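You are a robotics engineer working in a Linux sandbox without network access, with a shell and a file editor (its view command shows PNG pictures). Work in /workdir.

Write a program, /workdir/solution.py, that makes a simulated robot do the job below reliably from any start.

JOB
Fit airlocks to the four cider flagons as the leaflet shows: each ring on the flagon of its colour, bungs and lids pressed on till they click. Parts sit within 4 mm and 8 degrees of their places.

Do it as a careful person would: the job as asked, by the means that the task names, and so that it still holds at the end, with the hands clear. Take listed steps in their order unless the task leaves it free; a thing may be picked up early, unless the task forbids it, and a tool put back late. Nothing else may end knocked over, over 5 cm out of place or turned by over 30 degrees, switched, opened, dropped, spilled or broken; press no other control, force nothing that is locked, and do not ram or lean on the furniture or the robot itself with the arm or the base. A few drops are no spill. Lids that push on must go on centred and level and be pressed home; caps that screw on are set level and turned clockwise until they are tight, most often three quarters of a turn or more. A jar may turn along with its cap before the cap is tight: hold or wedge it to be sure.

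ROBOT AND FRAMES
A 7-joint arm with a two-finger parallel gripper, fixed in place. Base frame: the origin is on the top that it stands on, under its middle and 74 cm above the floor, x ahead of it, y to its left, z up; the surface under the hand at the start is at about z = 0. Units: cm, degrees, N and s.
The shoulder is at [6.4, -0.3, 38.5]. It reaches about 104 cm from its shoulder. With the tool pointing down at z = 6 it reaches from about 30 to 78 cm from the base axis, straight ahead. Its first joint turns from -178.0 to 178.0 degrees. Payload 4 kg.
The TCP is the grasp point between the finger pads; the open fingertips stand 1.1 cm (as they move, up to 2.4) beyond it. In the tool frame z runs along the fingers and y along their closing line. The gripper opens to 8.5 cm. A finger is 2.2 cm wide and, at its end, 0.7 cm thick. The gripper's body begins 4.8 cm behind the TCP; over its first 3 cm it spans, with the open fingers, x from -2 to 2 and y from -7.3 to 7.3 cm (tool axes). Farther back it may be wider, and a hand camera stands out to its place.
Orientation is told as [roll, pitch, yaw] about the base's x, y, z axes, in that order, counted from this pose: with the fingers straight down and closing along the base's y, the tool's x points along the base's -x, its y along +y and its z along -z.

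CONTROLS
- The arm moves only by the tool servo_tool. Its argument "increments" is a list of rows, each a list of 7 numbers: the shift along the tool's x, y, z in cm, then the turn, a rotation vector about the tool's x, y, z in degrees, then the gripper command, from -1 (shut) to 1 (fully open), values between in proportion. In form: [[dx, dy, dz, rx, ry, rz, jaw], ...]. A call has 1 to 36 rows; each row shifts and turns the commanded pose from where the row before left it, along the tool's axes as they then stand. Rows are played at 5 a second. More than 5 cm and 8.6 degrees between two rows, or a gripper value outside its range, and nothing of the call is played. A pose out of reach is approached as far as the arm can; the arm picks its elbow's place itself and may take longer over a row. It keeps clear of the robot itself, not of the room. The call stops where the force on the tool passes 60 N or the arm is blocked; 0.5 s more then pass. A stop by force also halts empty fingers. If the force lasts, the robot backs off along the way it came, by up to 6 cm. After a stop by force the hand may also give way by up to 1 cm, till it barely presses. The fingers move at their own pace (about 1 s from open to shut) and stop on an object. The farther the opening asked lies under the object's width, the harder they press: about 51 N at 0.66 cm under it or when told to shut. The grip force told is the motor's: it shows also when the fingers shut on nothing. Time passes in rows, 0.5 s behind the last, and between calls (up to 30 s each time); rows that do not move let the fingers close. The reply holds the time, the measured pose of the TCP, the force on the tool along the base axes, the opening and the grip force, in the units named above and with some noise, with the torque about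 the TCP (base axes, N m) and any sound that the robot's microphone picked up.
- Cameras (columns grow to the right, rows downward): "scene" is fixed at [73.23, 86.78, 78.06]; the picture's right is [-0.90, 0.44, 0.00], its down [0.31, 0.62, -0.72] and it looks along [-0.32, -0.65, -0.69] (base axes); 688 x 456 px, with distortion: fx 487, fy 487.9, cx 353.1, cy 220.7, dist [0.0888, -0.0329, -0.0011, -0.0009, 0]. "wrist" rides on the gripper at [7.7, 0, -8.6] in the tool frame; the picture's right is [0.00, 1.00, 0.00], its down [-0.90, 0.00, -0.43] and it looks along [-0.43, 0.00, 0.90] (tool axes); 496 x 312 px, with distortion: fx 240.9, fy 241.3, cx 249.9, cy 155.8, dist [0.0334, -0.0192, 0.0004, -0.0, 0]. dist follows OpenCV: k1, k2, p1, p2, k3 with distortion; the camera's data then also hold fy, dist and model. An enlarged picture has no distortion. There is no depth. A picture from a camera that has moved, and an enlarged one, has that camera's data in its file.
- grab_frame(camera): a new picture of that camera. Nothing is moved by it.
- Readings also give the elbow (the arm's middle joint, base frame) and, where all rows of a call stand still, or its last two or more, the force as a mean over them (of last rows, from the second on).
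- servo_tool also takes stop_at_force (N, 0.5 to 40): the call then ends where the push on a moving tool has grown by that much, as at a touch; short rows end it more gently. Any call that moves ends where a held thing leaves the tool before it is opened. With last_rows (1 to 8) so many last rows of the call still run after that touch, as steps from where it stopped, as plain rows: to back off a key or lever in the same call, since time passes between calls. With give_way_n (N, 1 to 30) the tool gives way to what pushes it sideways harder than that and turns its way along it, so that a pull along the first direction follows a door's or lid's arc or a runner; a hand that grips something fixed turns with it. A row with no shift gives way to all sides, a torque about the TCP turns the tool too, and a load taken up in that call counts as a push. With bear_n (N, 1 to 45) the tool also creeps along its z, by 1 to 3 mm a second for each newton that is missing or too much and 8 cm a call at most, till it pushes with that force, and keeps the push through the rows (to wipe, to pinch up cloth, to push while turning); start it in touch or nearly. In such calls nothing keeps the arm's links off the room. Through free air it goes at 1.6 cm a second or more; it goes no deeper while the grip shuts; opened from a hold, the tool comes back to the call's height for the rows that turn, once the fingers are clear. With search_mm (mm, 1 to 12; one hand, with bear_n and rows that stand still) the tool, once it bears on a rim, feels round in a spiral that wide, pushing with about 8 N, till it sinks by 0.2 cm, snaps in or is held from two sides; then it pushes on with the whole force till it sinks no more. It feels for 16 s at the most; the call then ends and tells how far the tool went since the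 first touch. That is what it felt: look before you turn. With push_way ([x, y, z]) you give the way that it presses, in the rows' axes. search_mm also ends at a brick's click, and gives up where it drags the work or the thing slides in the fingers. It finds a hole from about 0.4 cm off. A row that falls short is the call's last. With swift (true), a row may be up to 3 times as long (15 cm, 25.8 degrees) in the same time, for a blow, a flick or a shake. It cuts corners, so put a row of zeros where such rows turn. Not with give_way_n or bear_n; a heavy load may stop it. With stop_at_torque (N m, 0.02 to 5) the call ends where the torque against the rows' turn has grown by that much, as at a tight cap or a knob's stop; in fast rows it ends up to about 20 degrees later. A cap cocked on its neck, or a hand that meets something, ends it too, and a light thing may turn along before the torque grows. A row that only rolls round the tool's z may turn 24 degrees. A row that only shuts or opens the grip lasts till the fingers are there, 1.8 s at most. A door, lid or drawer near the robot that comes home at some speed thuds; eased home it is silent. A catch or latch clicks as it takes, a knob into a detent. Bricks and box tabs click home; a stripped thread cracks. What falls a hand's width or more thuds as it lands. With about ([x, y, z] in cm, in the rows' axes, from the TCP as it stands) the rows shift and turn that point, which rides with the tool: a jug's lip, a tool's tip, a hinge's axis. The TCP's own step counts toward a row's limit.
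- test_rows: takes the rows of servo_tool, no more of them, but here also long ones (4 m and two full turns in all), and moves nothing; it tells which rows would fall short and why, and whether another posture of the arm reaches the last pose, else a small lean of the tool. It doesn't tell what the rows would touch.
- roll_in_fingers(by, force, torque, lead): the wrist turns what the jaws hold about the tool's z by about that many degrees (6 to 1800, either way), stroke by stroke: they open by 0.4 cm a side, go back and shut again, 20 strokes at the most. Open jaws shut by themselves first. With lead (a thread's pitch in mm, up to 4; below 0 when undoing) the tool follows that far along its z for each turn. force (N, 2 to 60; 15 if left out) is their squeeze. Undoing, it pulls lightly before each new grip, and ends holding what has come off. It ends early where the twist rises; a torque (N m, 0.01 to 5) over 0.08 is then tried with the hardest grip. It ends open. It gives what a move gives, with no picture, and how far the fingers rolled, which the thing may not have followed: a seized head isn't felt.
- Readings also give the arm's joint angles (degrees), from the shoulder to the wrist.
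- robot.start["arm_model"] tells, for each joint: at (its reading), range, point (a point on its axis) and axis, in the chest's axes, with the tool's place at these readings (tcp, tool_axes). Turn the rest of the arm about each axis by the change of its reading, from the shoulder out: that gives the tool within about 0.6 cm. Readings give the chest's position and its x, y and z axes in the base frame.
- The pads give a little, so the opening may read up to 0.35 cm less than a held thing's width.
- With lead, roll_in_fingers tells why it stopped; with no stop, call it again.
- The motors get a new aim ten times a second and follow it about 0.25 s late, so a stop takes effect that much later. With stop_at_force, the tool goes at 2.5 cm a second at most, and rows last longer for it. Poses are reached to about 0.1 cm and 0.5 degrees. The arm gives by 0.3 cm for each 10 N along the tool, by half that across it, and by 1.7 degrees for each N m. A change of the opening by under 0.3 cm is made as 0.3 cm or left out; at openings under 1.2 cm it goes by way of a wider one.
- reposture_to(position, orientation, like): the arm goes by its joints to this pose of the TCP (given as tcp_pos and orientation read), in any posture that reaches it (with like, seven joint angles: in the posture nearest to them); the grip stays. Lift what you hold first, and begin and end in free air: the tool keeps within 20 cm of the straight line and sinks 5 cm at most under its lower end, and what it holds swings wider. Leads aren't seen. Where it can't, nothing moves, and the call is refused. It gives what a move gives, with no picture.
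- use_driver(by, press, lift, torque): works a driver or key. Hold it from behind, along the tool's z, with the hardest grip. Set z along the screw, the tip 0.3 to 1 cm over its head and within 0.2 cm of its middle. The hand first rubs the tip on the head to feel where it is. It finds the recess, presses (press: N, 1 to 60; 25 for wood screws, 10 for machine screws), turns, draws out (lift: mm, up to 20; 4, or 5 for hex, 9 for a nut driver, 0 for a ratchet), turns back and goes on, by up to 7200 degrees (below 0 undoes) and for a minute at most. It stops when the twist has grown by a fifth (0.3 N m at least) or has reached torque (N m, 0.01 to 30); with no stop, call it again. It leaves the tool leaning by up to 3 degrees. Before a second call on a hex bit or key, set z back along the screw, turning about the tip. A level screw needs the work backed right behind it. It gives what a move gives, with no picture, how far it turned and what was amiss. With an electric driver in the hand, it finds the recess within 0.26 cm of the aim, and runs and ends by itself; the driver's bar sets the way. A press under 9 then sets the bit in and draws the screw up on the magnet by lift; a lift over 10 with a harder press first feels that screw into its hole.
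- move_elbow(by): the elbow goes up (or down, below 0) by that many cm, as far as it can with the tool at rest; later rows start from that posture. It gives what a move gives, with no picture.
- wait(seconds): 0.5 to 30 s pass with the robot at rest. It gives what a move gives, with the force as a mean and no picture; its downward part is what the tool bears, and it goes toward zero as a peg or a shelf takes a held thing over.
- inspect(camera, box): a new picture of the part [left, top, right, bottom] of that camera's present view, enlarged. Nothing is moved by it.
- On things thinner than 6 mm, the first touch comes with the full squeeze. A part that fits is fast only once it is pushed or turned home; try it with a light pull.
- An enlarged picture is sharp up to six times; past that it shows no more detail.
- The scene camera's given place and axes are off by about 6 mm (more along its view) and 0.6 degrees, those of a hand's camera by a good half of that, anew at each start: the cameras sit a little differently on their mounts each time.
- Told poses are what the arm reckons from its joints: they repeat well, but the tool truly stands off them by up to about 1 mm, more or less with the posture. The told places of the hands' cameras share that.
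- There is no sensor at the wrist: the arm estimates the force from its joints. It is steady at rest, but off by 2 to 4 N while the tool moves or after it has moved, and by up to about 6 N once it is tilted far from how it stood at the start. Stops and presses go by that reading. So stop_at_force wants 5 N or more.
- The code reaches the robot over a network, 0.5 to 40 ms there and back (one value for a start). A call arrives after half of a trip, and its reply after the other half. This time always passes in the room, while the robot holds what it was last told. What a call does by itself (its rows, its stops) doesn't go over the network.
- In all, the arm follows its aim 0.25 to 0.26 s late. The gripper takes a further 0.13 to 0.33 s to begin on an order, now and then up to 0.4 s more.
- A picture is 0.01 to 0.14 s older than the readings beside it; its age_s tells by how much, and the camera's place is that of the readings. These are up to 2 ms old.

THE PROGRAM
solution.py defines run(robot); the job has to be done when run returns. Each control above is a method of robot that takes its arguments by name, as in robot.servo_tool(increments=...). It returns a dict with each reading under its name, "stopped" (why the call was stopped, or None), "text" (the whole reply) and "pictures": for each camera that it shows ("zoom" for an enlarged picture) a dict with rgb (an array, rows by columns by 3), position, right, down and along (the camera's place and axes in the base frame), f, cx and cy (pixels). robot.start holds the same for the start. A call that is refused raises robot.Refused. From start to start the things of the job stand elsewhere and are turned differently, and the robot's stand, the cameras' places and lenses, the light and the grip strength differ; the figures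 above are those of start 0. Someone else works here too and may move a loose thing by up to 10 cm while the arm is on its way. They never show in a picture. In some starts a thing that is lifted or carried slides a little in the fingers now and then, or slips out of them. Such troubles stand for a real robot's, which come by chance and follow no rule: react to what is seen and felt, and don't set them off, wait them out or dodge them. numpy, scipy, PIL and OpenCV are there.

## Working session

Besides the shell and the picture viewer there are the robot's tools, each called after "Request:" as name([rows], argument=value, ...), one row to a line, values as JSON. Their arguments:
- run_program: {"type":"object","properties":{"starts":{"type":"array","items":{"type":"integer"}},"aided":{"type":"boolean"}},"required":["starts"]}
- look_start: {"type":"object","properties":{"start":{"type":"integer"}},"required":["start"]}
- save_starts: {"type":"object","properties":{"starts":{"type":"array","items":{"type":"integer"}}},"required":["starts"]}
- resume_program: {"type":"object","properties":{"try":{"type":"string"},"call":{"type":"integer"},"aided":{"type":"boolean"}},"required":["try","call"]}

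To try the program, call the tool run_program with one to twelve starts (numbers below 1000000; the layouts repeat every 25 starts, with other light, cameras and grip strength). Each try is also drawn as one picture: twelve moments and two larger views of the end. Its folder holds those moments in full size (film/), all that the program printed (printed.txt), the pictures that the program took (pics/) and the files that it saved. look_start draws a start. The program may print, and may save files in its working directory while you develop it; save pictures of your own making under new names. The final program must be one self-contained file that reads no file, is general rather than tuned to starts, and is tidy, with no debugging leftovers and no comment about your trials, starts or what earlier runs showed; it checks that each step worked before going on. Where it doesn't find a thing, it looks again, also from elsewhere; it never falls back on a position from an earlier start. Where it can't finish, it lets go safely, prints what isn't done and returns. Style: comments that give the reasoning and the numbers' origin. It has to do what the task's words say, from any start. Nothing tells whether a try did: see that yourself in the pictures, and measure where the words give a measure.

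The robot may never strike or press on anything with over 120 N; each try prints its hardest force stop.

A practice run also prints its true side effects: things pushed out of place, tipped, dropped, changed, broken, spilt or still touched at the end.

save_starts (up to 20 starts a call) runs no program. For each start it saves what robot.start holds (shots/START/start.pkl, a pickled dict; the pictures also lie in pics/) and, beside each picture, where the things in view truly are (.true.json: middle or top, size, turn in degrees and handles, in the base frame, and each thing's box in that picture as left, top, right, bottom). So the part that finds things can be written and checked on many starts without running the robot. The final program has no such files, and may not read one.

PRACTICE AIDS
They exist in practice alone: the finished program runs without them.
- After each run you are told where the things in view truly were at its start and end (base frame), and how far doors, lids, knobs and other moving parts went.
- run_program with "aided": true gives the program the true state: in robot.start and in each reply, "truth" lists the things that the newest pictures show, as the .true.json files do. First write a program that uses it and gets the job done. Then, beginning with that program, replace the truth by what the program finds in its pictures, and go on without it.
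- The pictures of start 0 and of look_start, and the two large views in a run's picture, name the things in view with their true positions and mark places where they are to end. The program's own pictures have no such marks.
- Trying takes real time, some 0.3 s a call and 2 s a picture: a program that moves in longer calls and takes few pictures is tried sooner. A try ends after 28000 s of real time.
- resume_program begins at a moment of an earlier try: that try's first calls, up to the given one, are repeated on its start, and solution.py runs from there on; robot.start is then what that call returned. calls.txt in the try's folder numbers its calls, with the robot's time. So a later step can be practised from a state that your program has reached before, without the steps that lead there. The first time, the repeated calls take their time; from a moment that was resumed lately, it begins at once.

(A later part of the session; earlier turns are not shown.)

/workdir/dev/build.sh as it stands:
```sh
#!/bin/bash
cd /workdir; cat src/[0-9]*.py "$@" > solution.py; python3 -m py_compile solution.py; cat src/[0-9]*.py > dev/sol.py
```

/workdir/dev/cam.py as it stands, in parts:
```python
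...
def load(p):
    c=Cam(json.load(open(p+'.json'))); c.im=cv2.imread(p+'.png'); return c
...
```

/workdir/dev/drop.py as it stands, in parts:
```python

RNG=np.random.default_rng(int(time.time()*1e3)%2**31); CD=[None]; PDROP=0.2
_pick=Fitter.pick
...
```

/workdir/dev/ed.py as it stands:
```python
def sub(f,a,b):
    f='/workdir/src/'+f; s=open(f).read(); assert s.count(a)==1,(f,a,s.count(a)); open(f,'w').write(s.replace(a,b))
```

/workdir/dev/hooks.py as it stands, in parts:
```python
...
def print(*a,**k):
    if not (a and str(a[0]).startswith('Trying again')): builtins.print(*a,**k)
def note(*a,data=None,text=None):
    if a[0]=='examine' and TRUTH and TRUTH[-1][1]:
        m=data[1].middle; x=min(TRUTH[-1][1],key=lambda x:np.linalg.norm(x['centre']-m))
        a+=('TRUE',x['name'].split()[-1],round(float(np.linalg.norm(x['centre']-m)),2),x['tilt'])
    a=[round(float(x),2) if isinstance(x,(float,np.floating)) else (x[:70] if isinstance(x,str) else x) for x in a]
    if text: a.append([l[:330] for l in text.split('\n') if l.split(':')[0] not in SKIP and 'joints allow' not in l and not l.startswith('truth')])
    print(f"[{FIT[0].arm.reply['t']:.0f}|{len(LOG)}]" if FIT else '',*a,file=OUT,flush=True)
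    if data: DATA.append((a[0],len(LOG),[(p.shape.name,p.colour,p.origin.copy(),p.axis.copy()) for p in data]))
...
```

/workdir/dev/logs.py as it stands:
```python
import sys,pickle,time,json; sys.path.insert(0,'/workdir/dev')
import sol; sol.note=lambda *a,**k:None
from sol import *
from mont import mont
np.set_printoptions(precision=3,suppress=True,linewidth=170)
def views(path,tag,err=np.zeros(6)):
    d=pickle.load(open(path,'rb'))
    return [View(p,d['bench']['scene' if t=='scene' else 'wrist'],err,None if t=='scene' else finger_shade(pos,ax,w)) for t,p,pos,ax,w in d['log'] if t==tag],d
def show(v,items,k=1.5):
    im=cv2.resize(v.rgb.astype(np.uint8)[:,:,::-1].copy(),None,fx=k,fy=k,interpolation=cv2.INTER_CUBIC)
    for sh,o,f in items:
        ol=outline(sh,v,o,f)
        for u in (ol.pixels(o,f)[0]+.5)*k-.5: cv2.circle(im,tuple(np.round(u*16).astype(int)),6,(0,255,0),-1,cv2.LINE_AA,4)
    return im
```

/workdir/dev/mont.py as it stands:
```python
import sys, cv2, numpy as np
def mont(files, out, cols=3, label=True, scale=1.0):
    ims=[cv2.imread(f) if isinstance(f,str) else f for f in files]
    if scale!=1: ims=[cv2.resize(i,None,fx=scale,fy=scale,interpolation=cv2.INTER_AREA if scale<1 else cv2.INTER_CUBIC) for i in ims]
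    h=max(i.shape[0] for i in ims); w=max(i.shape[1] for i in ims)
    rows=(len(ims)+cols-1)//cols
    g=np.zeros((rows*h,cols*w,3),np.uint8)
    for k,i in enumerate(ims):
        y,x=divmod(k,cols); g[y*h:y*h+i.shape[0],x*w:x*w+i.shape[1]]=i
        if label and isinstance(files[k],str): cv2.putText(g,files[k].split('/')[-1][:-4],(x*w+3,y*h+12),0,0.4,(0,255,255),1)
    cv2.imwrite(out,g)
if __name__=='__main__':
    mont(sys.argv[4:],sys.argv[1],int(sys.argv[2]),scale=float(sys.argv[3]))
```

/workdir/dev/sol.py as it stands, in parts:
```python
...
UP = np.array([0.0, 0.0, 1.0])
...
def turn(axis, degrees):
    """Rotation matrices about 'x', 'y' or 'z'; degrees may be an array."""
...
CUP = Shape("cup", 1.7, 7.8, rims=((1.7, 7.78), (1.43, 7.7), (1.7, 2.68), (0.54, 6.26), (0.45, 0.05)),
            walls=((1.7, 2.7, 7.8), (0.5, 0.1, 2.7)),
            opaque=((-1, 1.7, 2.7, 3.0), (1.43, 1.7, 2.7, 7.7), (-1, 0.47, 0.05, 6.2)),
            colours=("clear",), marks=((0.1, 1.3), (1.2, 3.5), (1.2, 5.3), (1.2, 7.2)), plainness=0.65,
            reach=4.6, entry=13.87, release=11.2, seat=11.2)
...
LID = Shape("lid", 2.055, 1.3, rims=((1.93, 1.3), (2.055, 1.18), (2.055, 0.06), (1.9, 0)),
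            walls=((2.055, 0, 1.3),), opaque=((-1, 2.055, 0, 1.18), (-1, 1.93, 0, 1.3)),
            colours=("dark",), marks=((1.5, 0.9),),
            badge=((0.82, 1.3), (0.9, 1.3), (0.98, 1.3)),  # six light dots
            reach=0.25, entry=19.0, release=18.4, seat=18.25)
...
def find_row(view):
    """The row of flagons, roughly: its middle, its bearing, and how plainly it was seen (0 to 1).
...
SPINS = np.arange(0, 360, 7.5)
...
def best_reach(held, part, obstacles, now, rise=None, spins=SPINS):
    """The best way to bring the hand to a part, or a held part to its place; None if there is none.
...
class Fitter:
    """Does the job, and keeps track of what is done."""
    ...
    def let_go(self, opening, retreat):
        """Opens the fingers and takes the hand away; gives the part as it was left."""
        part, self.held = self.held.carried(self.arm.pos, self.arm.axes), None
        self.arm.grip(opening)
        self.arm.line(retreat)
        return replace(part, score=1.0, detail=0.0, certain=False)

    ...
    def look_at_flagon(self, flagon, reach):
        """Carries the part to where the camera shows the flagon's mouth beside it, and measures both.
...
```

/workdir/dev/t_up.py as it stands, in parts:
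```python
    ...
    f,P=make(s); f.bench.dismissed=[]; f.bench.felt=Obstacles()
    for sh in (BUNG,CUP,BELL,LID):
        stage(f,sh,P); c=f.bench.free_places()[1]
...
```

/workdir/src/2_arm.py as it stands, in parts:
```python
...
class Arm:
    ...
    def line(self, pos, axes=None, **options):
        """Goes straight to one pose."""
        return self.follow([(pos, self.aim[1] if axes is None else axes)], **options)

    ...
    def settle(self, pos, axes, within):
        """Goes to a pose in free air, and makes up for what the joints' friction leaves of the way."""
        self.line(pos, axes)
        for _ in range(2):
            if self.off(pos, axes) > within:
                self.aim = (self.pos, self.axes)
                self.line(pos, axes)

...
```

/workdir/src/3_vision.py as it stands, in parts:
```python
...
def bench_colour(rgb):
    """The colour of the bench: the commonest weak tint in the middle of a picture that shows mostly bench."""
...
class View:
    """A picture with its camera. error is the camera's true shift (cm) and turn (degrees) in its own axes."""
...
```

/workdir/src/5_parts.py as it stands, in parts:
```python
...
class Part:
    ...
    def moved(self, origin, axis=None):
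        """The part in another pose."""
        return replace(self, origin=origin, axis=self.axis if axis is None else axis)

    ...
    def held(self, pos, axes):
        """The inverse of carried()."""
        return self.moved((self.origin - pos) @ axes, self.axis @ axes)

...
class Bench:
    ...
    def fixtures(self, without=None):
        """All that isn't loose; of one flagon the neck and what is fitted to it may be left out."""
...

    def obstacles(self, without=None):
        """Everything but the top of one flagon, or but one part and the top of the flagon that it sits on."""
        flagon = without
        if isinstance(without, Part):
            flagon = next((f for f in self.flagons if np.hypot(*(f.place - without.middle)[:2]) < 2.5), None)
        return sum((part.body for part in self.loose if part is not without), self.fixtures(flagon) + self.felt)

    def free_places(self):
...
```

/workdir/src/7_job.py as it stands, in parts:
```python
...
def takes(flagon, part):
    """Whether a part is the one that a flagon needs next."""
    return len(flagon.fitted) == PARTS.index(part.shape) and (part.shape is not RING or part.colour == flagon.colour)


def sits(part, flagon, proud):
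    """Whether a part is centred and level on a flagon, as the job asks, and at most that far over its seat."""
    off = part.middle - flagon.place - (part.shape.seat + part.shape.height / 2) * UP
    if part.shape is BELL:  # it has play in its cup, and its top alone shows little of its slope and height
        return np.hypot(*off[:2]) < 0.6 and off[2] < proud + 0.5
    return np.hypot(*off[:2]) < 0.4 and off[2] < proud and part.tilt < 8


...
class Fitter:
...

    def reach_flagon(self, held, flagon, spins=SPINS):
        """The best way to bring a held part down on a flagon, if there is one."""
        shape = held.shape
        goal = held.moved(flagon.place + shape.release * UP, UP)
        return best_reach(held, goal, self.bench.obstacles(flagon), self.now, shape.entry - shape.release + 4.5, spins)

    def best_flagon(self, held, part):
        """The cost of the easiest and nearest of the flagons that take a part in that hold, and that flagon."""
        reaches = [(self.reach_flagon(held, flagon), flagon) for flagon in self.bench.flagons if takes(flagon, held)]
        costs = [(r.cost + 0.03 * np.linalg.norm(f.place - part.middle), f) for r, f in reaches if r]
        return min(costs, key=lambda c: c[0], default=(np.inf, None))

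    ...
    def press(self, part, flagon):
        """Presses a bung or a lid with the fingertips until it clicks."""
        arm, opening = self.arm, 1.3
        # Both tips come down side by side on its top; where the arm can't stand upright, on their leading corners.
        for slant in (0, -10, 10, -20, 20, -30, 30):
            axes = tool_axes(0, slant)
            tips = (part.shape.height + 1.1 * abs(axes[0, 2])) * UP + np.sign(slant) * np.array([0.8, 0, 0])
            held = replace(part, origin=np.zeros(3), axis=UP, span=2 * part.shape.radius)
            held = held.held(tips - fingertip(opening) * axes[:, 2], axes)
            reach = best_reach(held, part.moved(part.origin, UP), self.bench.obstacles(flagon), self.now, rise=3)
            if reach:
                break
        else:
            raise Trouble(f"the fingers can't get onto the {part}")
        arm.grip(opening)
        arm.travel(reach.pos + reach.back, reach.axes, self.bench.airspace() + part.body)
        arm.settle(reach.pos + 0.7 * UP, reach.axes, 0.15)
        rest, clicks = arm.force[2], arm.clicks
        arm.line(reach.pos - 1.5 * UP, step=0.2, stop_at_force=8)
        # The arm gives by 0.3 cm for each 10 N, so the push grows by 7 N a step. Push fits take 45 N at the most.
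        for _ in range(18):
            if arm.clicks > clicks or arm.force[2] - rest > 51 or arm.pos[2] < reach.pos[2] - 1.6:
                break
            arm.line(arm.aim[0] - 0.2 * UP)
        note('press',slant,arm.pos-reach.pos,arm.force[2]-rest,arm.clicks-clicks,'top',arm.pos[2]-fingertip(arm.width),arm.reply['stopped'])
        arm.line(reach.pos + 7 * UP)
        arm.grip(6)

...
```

```bash
cd /workdir && grep -n "obstacles(" src/5_parts.py src/7_job.py | cut -c1-150 && python3 - <<'E'
import sys; sys.path.insert(0,'dev')
from ed import sub
sub('5_parts.py','''    def obstacles(self, without=None):
        """Everything but the top of one flagon, or but one part and the top of the flagon that it sits on."""
        flagon = without
        if isinstance(without, Part):
            flagon = next((f for f in self.flagons if np.hypot(*(f.place - without.middle)[:2]) < 2.5), None)
        return sum((part.body for part in self.loose if part is not without), self.fixtures(flagon) + self.felt)
''','''    def obstacles(self, part=None, flagon=None):
        """Everything but one loose part and the top of one flagon: that given, or else that on which the part sits."""
        if part and not flagon:
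            flagon = next((f for f in self.flagons if np.hypot(*(f.place - part.middle)[:2]) < 2.5), None)
        return sum((p.body for p in self.loose if p is not part), self.fixtures(flagon) + self.felt)
''')
sub('7_job.py','''    def reach_flagon(self, held, flagon, spins=SPINS):
        """The best way to bring a held part down on a flagon, if there is one."""
        shape = held.shape
        goal = held.moved(flagon.place + shape.release * UP, UP)
        return best_reach(held, goal, self.bench.obstacles(flagon), self.now, shape.entry - shape.release + 4.5, spins)
''','''    def reach_flagon(self, held, flagon, spins=SPINS, part=None):
        """The best way to bring a held part down on a flagon, if there is one; part is the same, while it is loose."""
        shape, obstacles = held.shape, self.bench.obstacles(part, flagon)
        goal = held.moved(flagon.place + shape.release * UP, UP)
        return best_reach(held, goal, obstacles, self.now, shape.entry - shape.release + 4.5, spins)
''')
sub('7_job.py','''        reaches = [(self.reach_flagon(held, flagon), flagon) for flagon in self.bench.flagons if takes(flagon, held)]
''','''        reaches = [(self.reach_flagon(held, f, part=part), f) for f in self.bench.flagons if takes(f, held)]
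''')
sub('7_job.py','''            reach = best_reach(held, part.moved(part.origin, UP), self.bench.obstacles(flagon), self.now, rise=3)
''','''            reach = best_reach(held, part.moved(part.origin, UP), self.bench.obstacles(part, flagon), self.now, rise=3)
''')
E
dev/build.sh dev/hooks.py; sed -i 's/for sh in (BUNG,CUP,BELL,LID):/for sh in ():/' dev/t_up.py; OMP_NUM_THREADS=1 python3 dev/t_up.py 0 2 | sed 's/np.float64//g; s/array//g'
```

```text
src/5_parts.py:329:    def obstacles(self, without=None):
src/5_parts.py:340:        room = np.minimum(self.obstacles().distance(places + 2 * UP), self.fixtures().distance(places + 9 * UP) - 3)
src/5_parts.py:356:            others = self.obstacles(part)
src/7_job.py:163:        return best_reach(held, goal, self.bench.obstacles(flagon), self.now, shape.entry - shape.release + 4.5, spins)
src/7_job.py:174:        return best_grasp(part, choice, self.bench.obstacles(part), self.now,
src/7_job.py:190:        obstacles, best = self.bench.obstacles(), (np.inf, None, None)
src/7_job.py:221:        seen, share = measure(part, view, bench.obstacles(part), np.eye(3), part.middle,
src/7_job.py:242:        reach = best_reach(held, part, bench.obstacles(part), self.now, spins=[reach.spin])
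src/7_job.py:304:        reach = best_reach(self.held, berth, bench.obstacles(), self.now, spins=[reach.spin]) or reach
src/7_job.py:335:        _, held, reach = best_grasp(part, holds(part) + makeshift_holds(part), self.bench.obstacles(part), self.now,
src/7_job.py:408:            reach = best_reach(held, part.moved(part.origin, UP), self.bench.obstacles(flagon), self.now, rise=3)
0 askew ring 2.0 (([40.8,  8.2, 13.9]), ([0. , 0. , 6.3]))
0 askew bung 0.8 (([41. ,  9.4, 16.1]), ([0. , 0. , 5.5]))
0 askew cup 0.7 (([41.4,  8.8, 19.4]), ([0. , 0. , 5.9]))
0 askew lid 0.9 (([41.6,  8.7, 21. ]), ([0. , 0. , 5.3]))
0 askew bell 0.8 (([41.2,  8.3, 22.3]), ([0. , 0. , 5.6]))
2 askew ring 1.2 (([ 30.8, -23.2,  13.8]), ([0. , 0. , 6.3]))
2 askew bung 1.1 (([ 29.7, -23.3,  16.1]), ([0. , 0. , 5.5]))
2 askew cup 1.0 (([ 30.3, -23.2,  19.4]), ([0. , 0. , 5.9]))
2 askew lid 1.3 (([ 29.8, -23. ,  21. ]), ([0. , 0. , 5.3]))
2 askew bell 1.0 (([ 30.7, -23. ,  22.3]), ([0. , 0. , 5.6]))
```

```bash
cd /workdir && grep DROP runs/014_start51/dev.txt runs/014_start62/dev.txt | grep ring | cut -c1-150; cat > dev/askew.py <<'E'

_set_on=Fitter.set_on; PASK=0.15
def _so(self,flagon):
    arm,shape=self.arm,self.held.shape
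    if shape is CUP or RNG.random()>PASK*(2 if shape is LID else 1): return _set_on(self,flagon)
    reach=self.reach_flagon(self.held,flagon)
    if reach is None: return _set_on(self,flagon)
    self.look_at_flagon(flagon,reach); reach=self.reach_flagon(self.held,flagon,[reach.spin]) or reach
    off=turn('z',RNG.uniform(0,360))@[RNG.uniform(.2,.45),0,0]; depth=shape.entry-shape.release
    arm.settle(reach.pos+off+(depth+.7)*UP,reach.axes,.13); arm.line(reach.pos+off+(depth+.05)*UP,step=.2,stop_at_force=6)
    note('ASKEW',shape.name,off)
    return self.let_go(reach.opening,reach.pos+reach.back+2*UP)
Fitter.set_on=_so
E
sed -i 's/PDROP=0.2/PDROP=0.12/' dev/drop.py; dev/build.sh dev/hooks.py dev/drop.py dev/askew.py && cp -r src dev/src_015
```

```text
runs/014_start51/dev.txt:[312|39] DROP blue ring from [3.0, -2.0, 18.0] [('ring', [5.8, 120.7, -71.3], 90)]
runs/014_start62/dev.txt:[264|30] DROP red ring from [14.0, -9.0, 19.0] []
runs/014_start62/dev.txt:[350|42] DROP red ring from [12.0, 4.0, 18.0] [('ring', [-10.3, 30.0, 0.6], 180)]
```

Request:
run_program(starts=[75,78,79,81,82,84,85,87], aided=true)

```text
start 75: the program crashed; ended at 40 s after 11 calls; force stops 0; side effects: none; picture: runs/015_start75/film.png
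truly, at the start (base frame, cm): airlock cup middle [62.8, 14.6, 3.9], turned 31.0 degrees; airlock cup middle [74.7, 42.6, 1.7], turned -24.0 degrees; float bell middle [45.4, -3.1, 1.7], turned 49.0 degrees; airlock cup middle [63.9, 1.8, 3.9], turned -55.0 degrees; rubber bung middle [56.8, 4.9, 1.5], turned 83.0 degrees; airlock lid middle [45.8, -14.4, 0.7], turned 150.0 degrees; airlock lid middle [53.9, -3.3, 0.7], turned -72.0 degrees; rubber bung middle [49.2, 32.7, 1.5], turned -6.0 degrees; leaflet middle [69.4, -14.9, 13.3], turned -135.0 degrees
truly, at the end (base frame, cm): airlock cup middle [62.8, 14.6, 3.9], turned 31.0 degrees; airlock cup middle [74.7, 42.6, 1.7], turned -24.0 degrees; airlock cup middle [63.9, 1.8, 3.9], turned -55.0 degrees; float bell middle [39.2, 32.6, 1.7], turned -23.0 degrees; airlock cup middle [57.1, 52.1, 3.9], turned -142.0 degrees; rubber bung middle [56.8, 4.9, 1.5], turned 83.0 degrees; rubber bung middle [54.7, 46.3, 1.5], turned 125.0 degrees; rubber bung middle [35.8, 26.1, 1.5], turned -131.0 degrees; rubber bung middle [49.2, 32.7, 1.5], turned -6.0 degrees
Not done: no airlock is fitted, as the flagons aren't to be found.
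Traceback (most recent call last):
  File "solution.py", line 2044, in run
    f=FIT[0]; note('real',time.time()-t,'cpu',time.process_time(),[len(x.fitted) for x in f.bench.flagons])
                                                                                          ^^^^^^^^^^^^^^^
AttributeError: 'NoneType' object has no attribute 'flagons'

start 78: the program ran to its end; ended at 2822 s after 1056 calls; force stops 0; side effects: none; picture: runs/015_start78/film.png
truly, at the start (base frame, cm): neck ring middle [35.1, -14.5, 0.6], turned 176.0 degrees; airlock cup middle [64.8, 8.4, 3.9], turned 128.0 degrees; float bell middle [66.9, 43.8, 1.7], turned -131.0 degrees; neck ring middle [35.7, 15.8, 0.6], turned 166.0 degrees; airlock cup middle [54.1, 40.0, 3.9], turned -172.0 degrees; float bell middle [41.2, 24.8, 1.7], turned -28.0 degrees; neck ring middle [30.7, -30.8, 0.6], turned -81.0 degrees; airlock cup middle [67.7, 33.8, 1.7], turned 22.0 degrees; float bell middle [55.2, 28.7, 1.7], turned -131.0 degrees; neck ring middle [57.6, 0.1, 0.6], turned 168.0 degrees; airlock cup middle [47.4, 29.7, 3.9], turned 52.0 degrees; float bell middle [50.0, -4.3, 1.7], turned 57.0 degrees; rubber bung middle [66.4, 50.1, 1.5], turned 56.0 degrees; airlock lid middle [54.6, -8.2, 0.7], turned 30.0 degrees; rubber bung middle [68.8, -2.5, 1.5], turned 93.0 degrees; airlock lid middle [27.4, -4.3, 0.7], turned -32.0 degrees
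truly, at the end (base frame, cm): neck ring middle [61.7, 22.0, 11.0], turned -154.0 degrees; airlock cup middle [48.3, 8.7, 15.1], turned 135.0 degrees; float bell middle [61.6, 21.9, 16.3], turned -84.0 degrees; neck ring middle [55.0, 15.3, 11.0], turned 152.0 degrees; airlock cup middle [41.6, 2.0, 15.1], turned 158.0 degrees; float bell middle [54.9, 15.2, 16.3], turned -68.0 degrees; neck ring middle [48.3, 8.7, 11.0], turned 32.0 degrees; airlock cup middle [61.6, 22.0, 15.1], turned 115.0 degrees; float bell middle [48.1, 8.6, 16.3], turned 97.0 degrees; neck ring middle [41.7, 2.0, 11.0], turned -177.0 degrees; airlock cup middle [54.9, 15.3, 15.1], turned -15.0 degrees; float bell middle [41.5, 2.2, 16.3], turned 27.0 degrees; rubber bung middle [61.6, 22.0, 12.4], turned 93.0 degrees; airlock lid middle [37.4, 31.7, 3.2], turned 37.0 degrees; rubber bung middle [48.3, 8.7, 12.4], turned 106.0 degrees; airlock lid middle [41.6, 2.0, 18.9], turned -24.0 degrees
No lid for the yellow flagon is to be found.
Not done on the yellow flagon: lid
Not done on the blue flagon: lid
Not done on the red flagon: lid

start 79: the program ran to its end; ended at 1490 s after 714 calls; force stops 0; side effects: none; picture: runs/015_start79/film.png
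truly, at the start (base frame, cm): neck ring middle [29.5, 30.2, 0.6], turned 143.0 degrees; airlock cup middle [69.4, 53.7, 3.9], turned -47.0 degrees; float bell middle [32.6, 23.4, 1.7], turned 116.0 degrees; neck ring middle [39.1, -7.9, 0.6], turned -163.0 degrees; airlock cup middle [63.4, 20.4, 3.9], turned 70.0 degrees; float bell middle [42.0, 43.1, 1.7], turned 93.0 degrees; neck ring middle [50.3, 8.5, 0.6], turned 104.0 degrees; airlock cup middle [83.4, 28.6, 3.9], turned -175.0 degrees; float bell middle [65.4, 10.3, 1.7], turned 84.0 degrees; neck ring middle [44.1, 0.9, 0.6], turned -114.0 degrees; airlock cup middle [68.7, 29.9, 3.9], turned -98.0 degrees; float bell middle [60.0, 11.8, 1.7], turned 100.0 degrees; rubber bung middle [59.5, 47.9, 1.5], turned -164.0 degrees; airlock lid middle [43.2, 32.5, 0.7], turned -74.0 degrees; rubber bung middle [38.1, 36.9, 1.5], turned -92.0 degrees; airlock lid middle [56.3, 1.1, 0.7], turned -150.0 degrees
truly, at the end (base frame, cm): neck ring middle [61.6, 36.2, 11.0], turned 159.0 degrees; airlock cup middle [61.6, 36.1, 15.1], turned -94.0 degrees; float bell middle [41.8, 16.0, 16.3], turned 80.0 degrees; neck ring middle [55.0, 29.4, 11.0], turned -125.0 degrees; airlock cup middle [55.0, 29.5, 15.1], turned 144.0 degrees; float bell middle [61.6, 36.2, 16.3], turned 42.0 degrees; neck ring middle [48.4, 22.9, 11.0], turned 89.0 degrees; airlock cup middle [48.3, 22.9, 15.1], turned 169.0 degrees; float bell middle [48.3, 22.9, 16.3], turned 107.0 degrees; neck ring middle [41.7, 16.2, 11.0], turned -83.0 degrees; airlock cup middle [41.7, 16.2, 15.1], turned -47.0 degrees; float bell middle [55.0, 29.4, 16.3], turned 123.0 degrees; rubber bung middle [54.9, 29.5, 12.4], turned 130.0 degrees; airlock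 lid middle [55.0, 29.5, 18.9], turned -119.0 degrees; rubber bung middle [48.3, 22.8, 12.4], turned -106.0 degrees; airlock lid middle [61.6, 36.1, 18.9], turned -88.0 degrees

start 81: the program ran to its end; ended at 1919 s after 712 calls; force stops 1, the hardest at 68 N; side effects: ca bung3 on the floor; ca lid4 on the floor; picture: runs/015_start81/film.png
truly, at the start (base frame, cm): neck ring middle [37.4, 16.8, 0.6], turned 179.0 degrees; airlock cup middle [72.2, 39.8, 3.9], turned 75.0 degrees; float bell middle [26.4, -14.8, 1.7], turned 26.0 degrees; neck ring middle [16.5, -9.5, 0.6], turned -130.0 degrees; airlock cup middle [62.2, 42.0, 3.9], turned -145.0 degrees; float bell middle [51.7, -19.1, 1.7], turned -155.0 degrees; neck ring middle [21.1, -17.8, 0.6], turned -128.0 degrees; airlock cup middle [52.5, 23.2, 3.9], turned 4.0 degrees; float bell middle [60.5, 23.9, 1.7], turned 164.0 degrees; neck ring middle [21.1, -32.3, 0.6], turned -166.0 degrees; airlock cup middle [80.8, 9.6, 3.9], turned -27.0 degrees; float bell middle [47.6, -21.0, 1.7], turned 152.0 degrees; rubber bung middle [62.8, 3.5, 1.5], turned -135.0 degrees; airlock lid middle [21.3, 12.3, 0.7], turned 87.0 degrees; rubber bung middle [42.7, 31.6, 1.5], turned -154.0 degrees; airlock lid middle [47.9, -8.3, 0.7], turned 123.0 degrees
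truly, at the end (base frame, cm): neck ring middle [54.6, 14.9, 11.0], turned 149.0 degrees; airlock cup middle [72.2, 39.8, 3.9], turned 75.0 degrees; float bell middle [26.4, -14.8, 1.7], turned 26.0 degrees; neck ring middle [47.8, 8.2, 11.0], turned -116.0 degrees; airlock cup middle [62.2, 42.0, 3.9], turned -145.0 degrees; float bell middle [51.7, -19.1, 1.7], turned -155.0 degrees; neck ring middle [41.3, 1.7, 11.0], turned -138.0 degrees; airlock cup middle [47.8, 8.3, 15.1], turned 49.0 degrees; float bell middle [54.5, 14.8, 16.3], turned 154.0 degrees; neck ring middle [34.5, -4.9, 11.0], turned -113.0 degrees; airlock cup middle [54.5, 14.9, 15.1], turned -50.0 degrees; float bell middle [47.7, 8.4, 16.3], turned -157.0 degrees; rubber bung middle [47.9, 8.3, 12.4], turned -169.0 degrees; airlock lid middle [47.8, 8.3, 18.9], turned 44.0 degrees; rubber bung middle [54.5, 14.9, 12.4], turned 93.0 degrees; airlock lid middle [47.4, 8.1, 20.1], turned 144.0 degrees
No bung for the green flagon is to be found.
Not done on the green flagon: bung, cup, bell, lid
Not done on the yellow flagon: bung, cup, bell, lid

start 82: the program ran to its end; ended at 1255 s after 577 calls; force stops 0; side effects: none; picture: runs/015_start82/film.png
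truly, at the start (base frame, cm): neck ring middle [81.0, 26.0, 0.6], turned 51.0 degrees; airlock cup middle [35.4, -7.2, 1.7], turned 52.0 degrees; float bell middle [44.9, -20.6, 1.7], turned 143.0 degrees; neck ring middle [70.1, 41.4, 0.6], turned 72.0 degrees; airlock cup middle [57.8, 3.1, 3.9], turned -175.0 degrees; float bell middle [59.3, 9.8, 1.7], turned -140.0 degrees; neck ring middle [58.7, 44.0, 0.6], turned -94.0 degrees; airlock cup middle [30.8, 15.4, 3.9], turned 24.0 degrees; float bell middle [67.9, 7.1, 1.7], turned -93.0 degrees; neck ring middle [83.5, 38.0, 0.6], turned -100.0 degrees; airlock cup middle [36.1, 23.9, 3.9], turned 135.0 degrees; float bell middle [67.2, -7.6, 1.7], turned 112.0 degrees; rubber bung middle [36.1, -12.2, 1.5], turned 75.0 degrees; airlock lid middle [75.4, 4.1, 0.7], turned 55.0 degrees; rubber bung middle [42.2, -7.4, 1.5], turned -136.0 degrees; airlock lid middle [77.2, 54.7, 0.7], turned 112.0 degrees
truly, at the end (base frame, cm): neck ring middle [44.4, 6.3, 11.0], turned 144.0 degrees; airlock cup middle [44.5, 6.3, 15.1], turned -79.0 degrees; float bell middle [64.6, 26.2, 16.3], turned -180.0 degrees; neck ring middle [51.1, 12.9, 11.0], turned 22.0 degrees; airlock cup middle [64.4, 26.2, 15.1], turned -164.0 degrees; float bell middle [51.2, 13.0, 16.3], turned -111.0 degrees; neck ring middle [57.9, 19.6, 11.0], turned -132.0 degrees; airlock cup middle [57.8, 19.6, 15.1], turned -18.0 degrees; float bell middle [57.7, 19.8, 16.3], turned -158.0 degrees; neck ring middle [64.5, 26.3, 11.0], turned -130.0 degrees; airlock cup middle [51.2, 12.9, 15.1], turned 74.0 degrees; float bell middle [44.5, 6.3, 16.3], turned 132.0 degrees; rubber bung middle [51.1, 12.9, 12.4], turned 105.0 degrees; airlock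 lid middle [44.5, 6.3, 18.9], turned 70.0 degrees; rubber bung middle [44.5, 6.3, 12.4], turned -75.0 degrees; airlock lid middle [51.2, 12.9, 18.9], turned 172.0 degrees

start 84: the program ran to its end; ended at 1640 s after 718 calls; force stops 0; side effects: none; picture: runs/015_start84/film.png
truly, at the start (base frame, cm): neck ring middle [33.9, -4.2, 0.6], turned 146.0 degrees; airlock cup middle [83.7, 29.2, 3.9], turned 21.0 degrees; float bell middle [48.0, 11.0, 1.7], turned -86.0 degrees; neck ring middle [44.2, -24.6, 0.6], turned 138.0 degrees; airlock cup middle [37.1, 43.3, 3.9], turned -108.0 degrees; float bell middle [26.1, 30.4, 1.7], turned -27.0 degrees; neck ring middle [21.0, 14.3, 0.6], turned -83.0 degrees; airlock cup middle [40.8, 30.5, 3.9], turned -43.0 degrees; float bell middle [24.2, 23.2, 1.7], turned -177.0 degrees; neck ring middle [31.2, -13.5, 0.6], turned 28.0 degrees; airlock cup middle [53.8, 8.6, 3.9], turned -143.0 degrees; float bell middle [45.4, 6.8, 1.7], turned 164.0 degrees; rubber bung middle [47.8, 47.6, 1.5], turned -33.0 degrees; airlock lid middle [14.4, 5.7, 0.7], turned 28.0 degrees; rubber bung middle [53.7, 43.4, 1.5], turned -143.0 degrees; airlock lid middle [54.5, -0.3, 0.7], turned 12.0 degrees
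truly, at the end (base frame, cm): neck ring middle [54.6, 29.0, 11.0], turned -170.0 degrees; airlock cup middle [34.6, 9.1, 15.1], turned -140.0 degrees; float bell middle [34.8, 9.1, 16.3], turned -35.0 degrees; neck ring middle [48.0, 22.5, 11.0], turned 159.0 degrees; airlock cup middle [54.5, 29.1, 15.1], turned -131.0 degrees; float bell middle [47.9, 22.4, 16.3], turned -55.0 degrees; neck ring middle [41.2, 15.9, 11.0], turned -23.0 degrees; airlock cup middle [47.9, 22.4, 15.1], turned -44.0 degrees; float bell middle [41.2, 15.8, 16.3], turned 134.0 degrees; neck ring middle [34.4, 9.0, 11.0], turned 38.0 degrees; airlock cup middle [41.2, 15.8, 15.1], turned -125.0 degrees; float bell middle [54.6, 29.1, 16.3], turned 178.0 degrees; rubber bung middle [54.5, 29.1, 12.4], turned -47.0 degrees; airlock lid middle [54.5, 29.1, 18.9], turned 20.0 degrees; rubber bung middle [41.2, 15.8, 12.4], turned -159.0 degrees; airlock lid middle [47.9, 22.4, 18.9], turned -11.0 degrees

start 85: the program ran to its end; ended at 2316 s after 1023 calls; force stops 0; side effects: none; picture: runs/015_start85/film.png
truly, at the start (base frame, cm): neck ring middle [47.9, -25.4, 0.6], turned -149.0 degrees; airlock cup middle [73.2, 42.9, 3.9], turned 109.0 degrees; float bell middle [38.8, 18.5, 1.7], turned 108.0 degrees; neck ring middle [37.1, 26.7, 0.6], turned 111.0 degrees; airlock cup middle [56.5, 52.4, 3.9], turned -135.0 degrees; float bell middle [52.2, 2.4, 1.7], turned 83.0 degrees; neck ring middle [30.1, 22.3, 0.6], turned -141.0 degrees; airlock cup middle [86.9, 24.3, 3.9], turned -111.0 degrees; float bell middle [52.3, -4.9, 1.7], turned -103.0 degrees; neck ring middle [40.9, -15.0, 0.6], turned 76.0 degrees; airlock cup middle [63.6, 40.9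, 3.9], turned 147.0 degrees; float bell middle [41.2, 36.2, 1.7], turned -152.0 degrees; rubber bung middle [54.3, 42.4, 1.5], turned -64.0 degrees; airlock lid middle [37.8, -4.7, 0.7], turned -28.0 degrees; rubber bung middle [65.4, 17.5, 1.5], turned -169.0 degrees; airlock lid middle [28.8, -10.6, 0.7], turned -46.0 degrees
truly, at the end (base frame, cm): neck ring middle [61.5, 29.1, 11.0], turned -104.0 degrees; airlock cup middle [41.7, 9.1, 15.1], turned 169.0 degrees; float bell middle [38.8, 18.5, 1.7], turned 108.0 degrees; neck ring middle [54.9, 22.3, 11.0], turned 86.0 degrees; airlock cup middle [48.3, 15.7, 15.1], turned -141.0 degrees; float bell middle [51.2, -3.3, 1.1], turned -52.0 degrees; neck ring middle [48.4, 15.9, 11.0], turned -126.0 degrees; airlock cup middle [54.9, 22.4, 15.1], turned -21.0 degrees; float bell middle [52.4, -5.0, 1.7], turned -103.0 degrees; neck ring middle [41.7, 9.2, 11.0], turned 129.0 degrees; airlock cup middle [61.6, 29.1, 15.1], turned 124.0 degrees; float bell middle [41.2, 36.2, 1.7], turned -152.0 degrees; rubber bung middle [54.9, 22.4, 12.4], turned -85.0 degrees; airlock lid middle [37.8, -4.7, 0.7], turned -28.0 degrees; rubber bung middle [41.6, 9.1, 12.4], turned 163.0 degrees; airlock lid middle [28.8, -10.6, 0.7], turned -46.0 degrees
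Not done on the green flagon: bell, lid
Not done on the yellow flagon: bell, lid
Not done on the blue flagon: bell, lid
Not done on the red flagon: bell, lid

start 87: the program ran to its end; ended at 1587 s after 696 calls; force stops 3, the hardest at 62 N; side effects: none; picture: runs/015_start87/film.png
truly, at the start (base frame, cm): neck ring middle [43.1, -13.8, 0.6], turned 50.0 degrees; airlock cup middle [51.7, 26.8, 3.9], turned -70.0 degrees; float bell middle [47.5, 18.4, 1.7], turned 1.0 degrees; neck ring middle [17.8, 1.2, 0.6], turned -45.0 degrees; airlock cup middle [57.7, -7.5, 3.9], turned -36.0 degrees; float bell middle [64.2, -3.3, 1.7], turned 98.0 degrees; neck ring middle [31.5, -24.4, 0.6], turned -168.0 degrees; airlock cup middle [77.3, 2.2, 3.9], turned 102.0 degrees; float bell middle [54.4, -0.1, 1.7], turned 159.0 degrees; neck ring middle [33.7, -33.4, 0.6], turned 135.0 degrees; airlock cup middle [69.5, 19.9, 3.9], turned -130.0 degrees; float bell middle [37.6, -17.7, 1.7], turned -56.0 degrees; rubber bung middle [42.5, 24.0, 1.5], turned -13.0 degrees; airlock lid middle [42.5, -24.0, 0.7], turned 37.0 degrees; rubber bung middle [49.6, -8.5, 1.5], turned 10.0 degrees; airlock lid middle [15.2, -27.5, 0.7], turned 111.0 degrees
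truly, at the end (base frame, cm): neck ring middle [47.5, 7.9, 11.0], turned 58.0 degrees; airlock cup middle [47.5, 7.8, 15.1], turned -100.0 degrees; float bell middle [47.4, 7.8, 16.3], turned 41.0 degrees; neck ring middle [40.9, 1.2, 11.0], turned -68.0 degrees; airlock cup middle [40.8, 1.2, 15.1], turned -15.0 degrees; float bell middle [27.6, -12.1, 16.3], turned 107.0 degrees; neck ring middle [34.2, -5.4, 11.0], turned -130.0 degrees; airlock cup middle [34.1, -5.4, 15.1], turned 109.0 degrees; float bell middle [40.7, 1.2, 16.3], turned 152.0 degrees; neck ring middle [27.6, -12.1, 11.0], turned -160.0 degrees; airlock cup middle [27.5, -12.1, 15.1], turned -175.0 degrees; float bell middle [34.1, -5.5, 16.3], turned -11.0 degrees; rubber bung middle [27.5, -12.1, 12.4], turned -40.0 degrees; airlock lid middle [47.5, 7.8, 18.9], turned 128.0 degrees; rubber bung middle [47.4, 7.8, 12.4], turned 25.0 degrees; airlock lid middle [27.5, -12.1, 18.9], turned 171.0 degrees
```

```bash
cd /workdir; cat runs/015_start75/dev.txt | cut -c1-200; ls runs/015_start75/pics | head -20; grep -h " rig " runs/01[345]_start*/dev.txt | awk '{printf "%s/%s/%s ",$3,$4,$5}'
```

```text
[0|0] rig 0.0 0.03 0.04
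[14|1] rig 0.23 0.27 0.39
[26|2] rig 0.28 0.71 0.84
[40|3] rig 0.32 0.18 0.83
000_scene.json
000_scene.png
000_wrist.json
000_wrist.png
001_scene.json
001_scene.png
005_scene.json
005_scene.png
006_wrist.json
006_wrist.png
009_scene.json
009_scene.png
010_wrist.json
010_wrist.png
013_scene.json
013_scene.png
014_wrist.json
014_wrist.png
0.67/0.88/0.84 0.74/0.83/0.79 0.65/0.87/0.85 0.68/0.81/0.87 0.67/0.69/0.87 0.75/0.73/0.85 0.66/0.78/0.86 0.75/0.89/0.83 0.64/0.76/0.87 0.74/0.89/0.81 0.69/0.85/0.85 0.66/0.89/0.83 0.73/0.85/0.84 0.71/0.78/0.85 0.7/0.89/0.83 0.6/0.88/0.85 0.7/0.77/0.87 0.74/0.86/0.82 0.64/0.87/0.84 0.73/0.88/0.82 0.75/0.89/0.84 0.53/0.89/0.53 0.57/0.89/0.68 0.57/0.9/0.86 0.57/0.9/0.86 0.0/0.03/0.04 0.23/0.27/0.39 0.28/0.71/0.84 0.32/0.18/0.83 0.77/0.8/0.84 0.61/0.88/0.84 0.72/0.86/0.83 0.63/0.86/0.66 0.74/0.87/0.81 0.68/0.87/0.84 0.73/0.89/0.84 
```

```bash
cd /workdir && cat > /tmp/a.py <<'E'
import sys; sys.path.insert(0,'/workdir/dev')
from logs import *
ims=[]
for f in ('runs/015_start75/pics/000_scene.png','runs/015_start75/pics/009_scene.png','runs/014_start62/pics/000_scene.png'):
    im=cv2.imread(f); ims.append(im); rgb=im[:,:,::-1].astype(np.float32); print(bench_colour(rgb))
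mont(ims,'/tmp/m.png',3)
E
python3 /tmp/a.py; grep -l "rig 0.53" runs/01*/dev.txt
```

```text
[220. 201. 174.]
[220. 201. 174.]
[121. 107.  92.]
runs/014_start62/dev.txt
```

View /tmp/m.png

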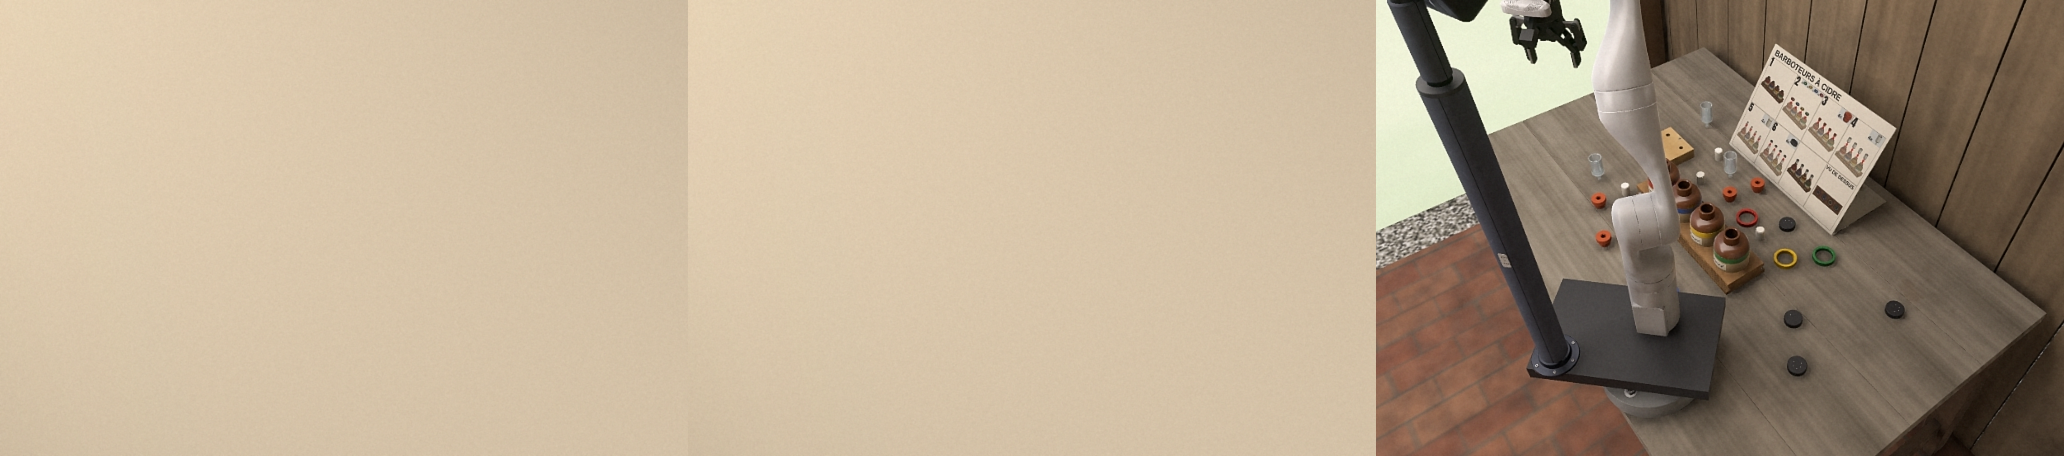

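```bash
cd /workdir && cat runs/015_start75/pics/000_scene.json | tr -d ' \n' | cut -c1-300; echo; cat > /tmp/a.py <<'E'
import sys; sys.path.insert(0,'/workdir/dev')
from logs import *
ims=[cv2.imread(f'runs/015_start75/pics/{n}_wrist.png') for n in ('000','006','010','014')]
mont(ims,'/tmp/m.png',2)
d=pickle.load(open('runs/015_start75/log.pkl','rb')) if 0 else None
import json
def V(n,b=None):
    p=json.load(open(f'runs/015_start75/pics/{n}_wrist.json')); p['rgb']=cv2.imread(f'runs/015_start75/pics/{n}_wrist.png')[:,:,::-1]
    return View(p,bench_colour(p['rgb']) if b is None else b)
b=V('000').bench
for n in ('000','006','010','014'):
    print(n,V(n).bench,find_row(V(n,b)),find_row(V(n)))
E
OMP_NUM_THREADS=1 python3 /tmp/a.py; cat dev/t_rig.py | head -30
```

```text
{"position":[83.17,161.61,102.09],"right":[-0.9618,0.2736,0.0],"down":[0.1421,0.4996,-0.8545],"along":[-0.2338,-0.8219,-0.5195],"f":616.5,"cx":353.1,"cy":220.7,"fy":617.6,"dist":[0.0888,-0.0329,-0.0011,-0.0009,0],"model":"radial","age_s":0.071}

000 [132. 116.  98.] (array([51.7, 18.1]), np.float64(52.5), 0.29338163137435913) (array([51.7, 18.1]), np.float64(52.5), 0.29338163137435913)
006 [136. 118.  99.] (array([  6.7, -62.3]), np.float64(25.5), 0.23165932297706604) (array([  6.7, -62.3]), np.float64(25.5), 0.22811415791511536)
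010 [153. 134. 115.] (array([45.1, 10.9]), np.float64(49.5), 0.2780906558036804) (array([45.1, 10.9]), np.float64(49.5), 0.27831459045410156)
014 [164. 145. 124.] (array([31.3, 65.5]), np.float64(72.0), 0.32231423258781433) (array([31.3, 65.5]), np.float64(72.0), 0.32272595167160034)
import sys,glob,os; sys.path.insert(0,'/workdir/dev')
from logs import *
from multiprocessing import Pool
def one(s):
    st=pickle.load(open(f'shots/{s}/start.pkl','rb')); p=st['pictures']['scene']; v=View(p,bench_colour(p['rgb']))
    o,b,sc=find_row(v); L=find_leaflet(v,o,b); B=find_block(v,o,b)
    T=json.load(open(glob.glob(f'shots/{s}/pics/*scene*.true.json')[0])); T=T if isinstance(T,list) else T.get('things',T)
    def near(n,x):
        c=[np.linalg.norm(np.array(t.get('centre',t.get('middle',t.get('top'))))[:2]-x[:2]) for t in T if n in t['name']]; return round(min(c),1) if c else None
    R=turn('z',L[1]); m=np.r_[o,0]
    return s,round(sc,2),round(L[2],2),round(B[2],2),'err',near('tray',o),near('block',B[0]),'leaf',((L[0]-m)@R)[:2].round(1),round((b-L[1]+90)%180-90,1),'block',((B[0]-m)@R)[:2].round(1),'tray',o.round(),round(L[1]),np.round(p['position']).tolist()
if __name__=='__main__':
    for r in Pool(2).map(one,sorted(map(int,os.listdir('shots')))): print(*r)
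```

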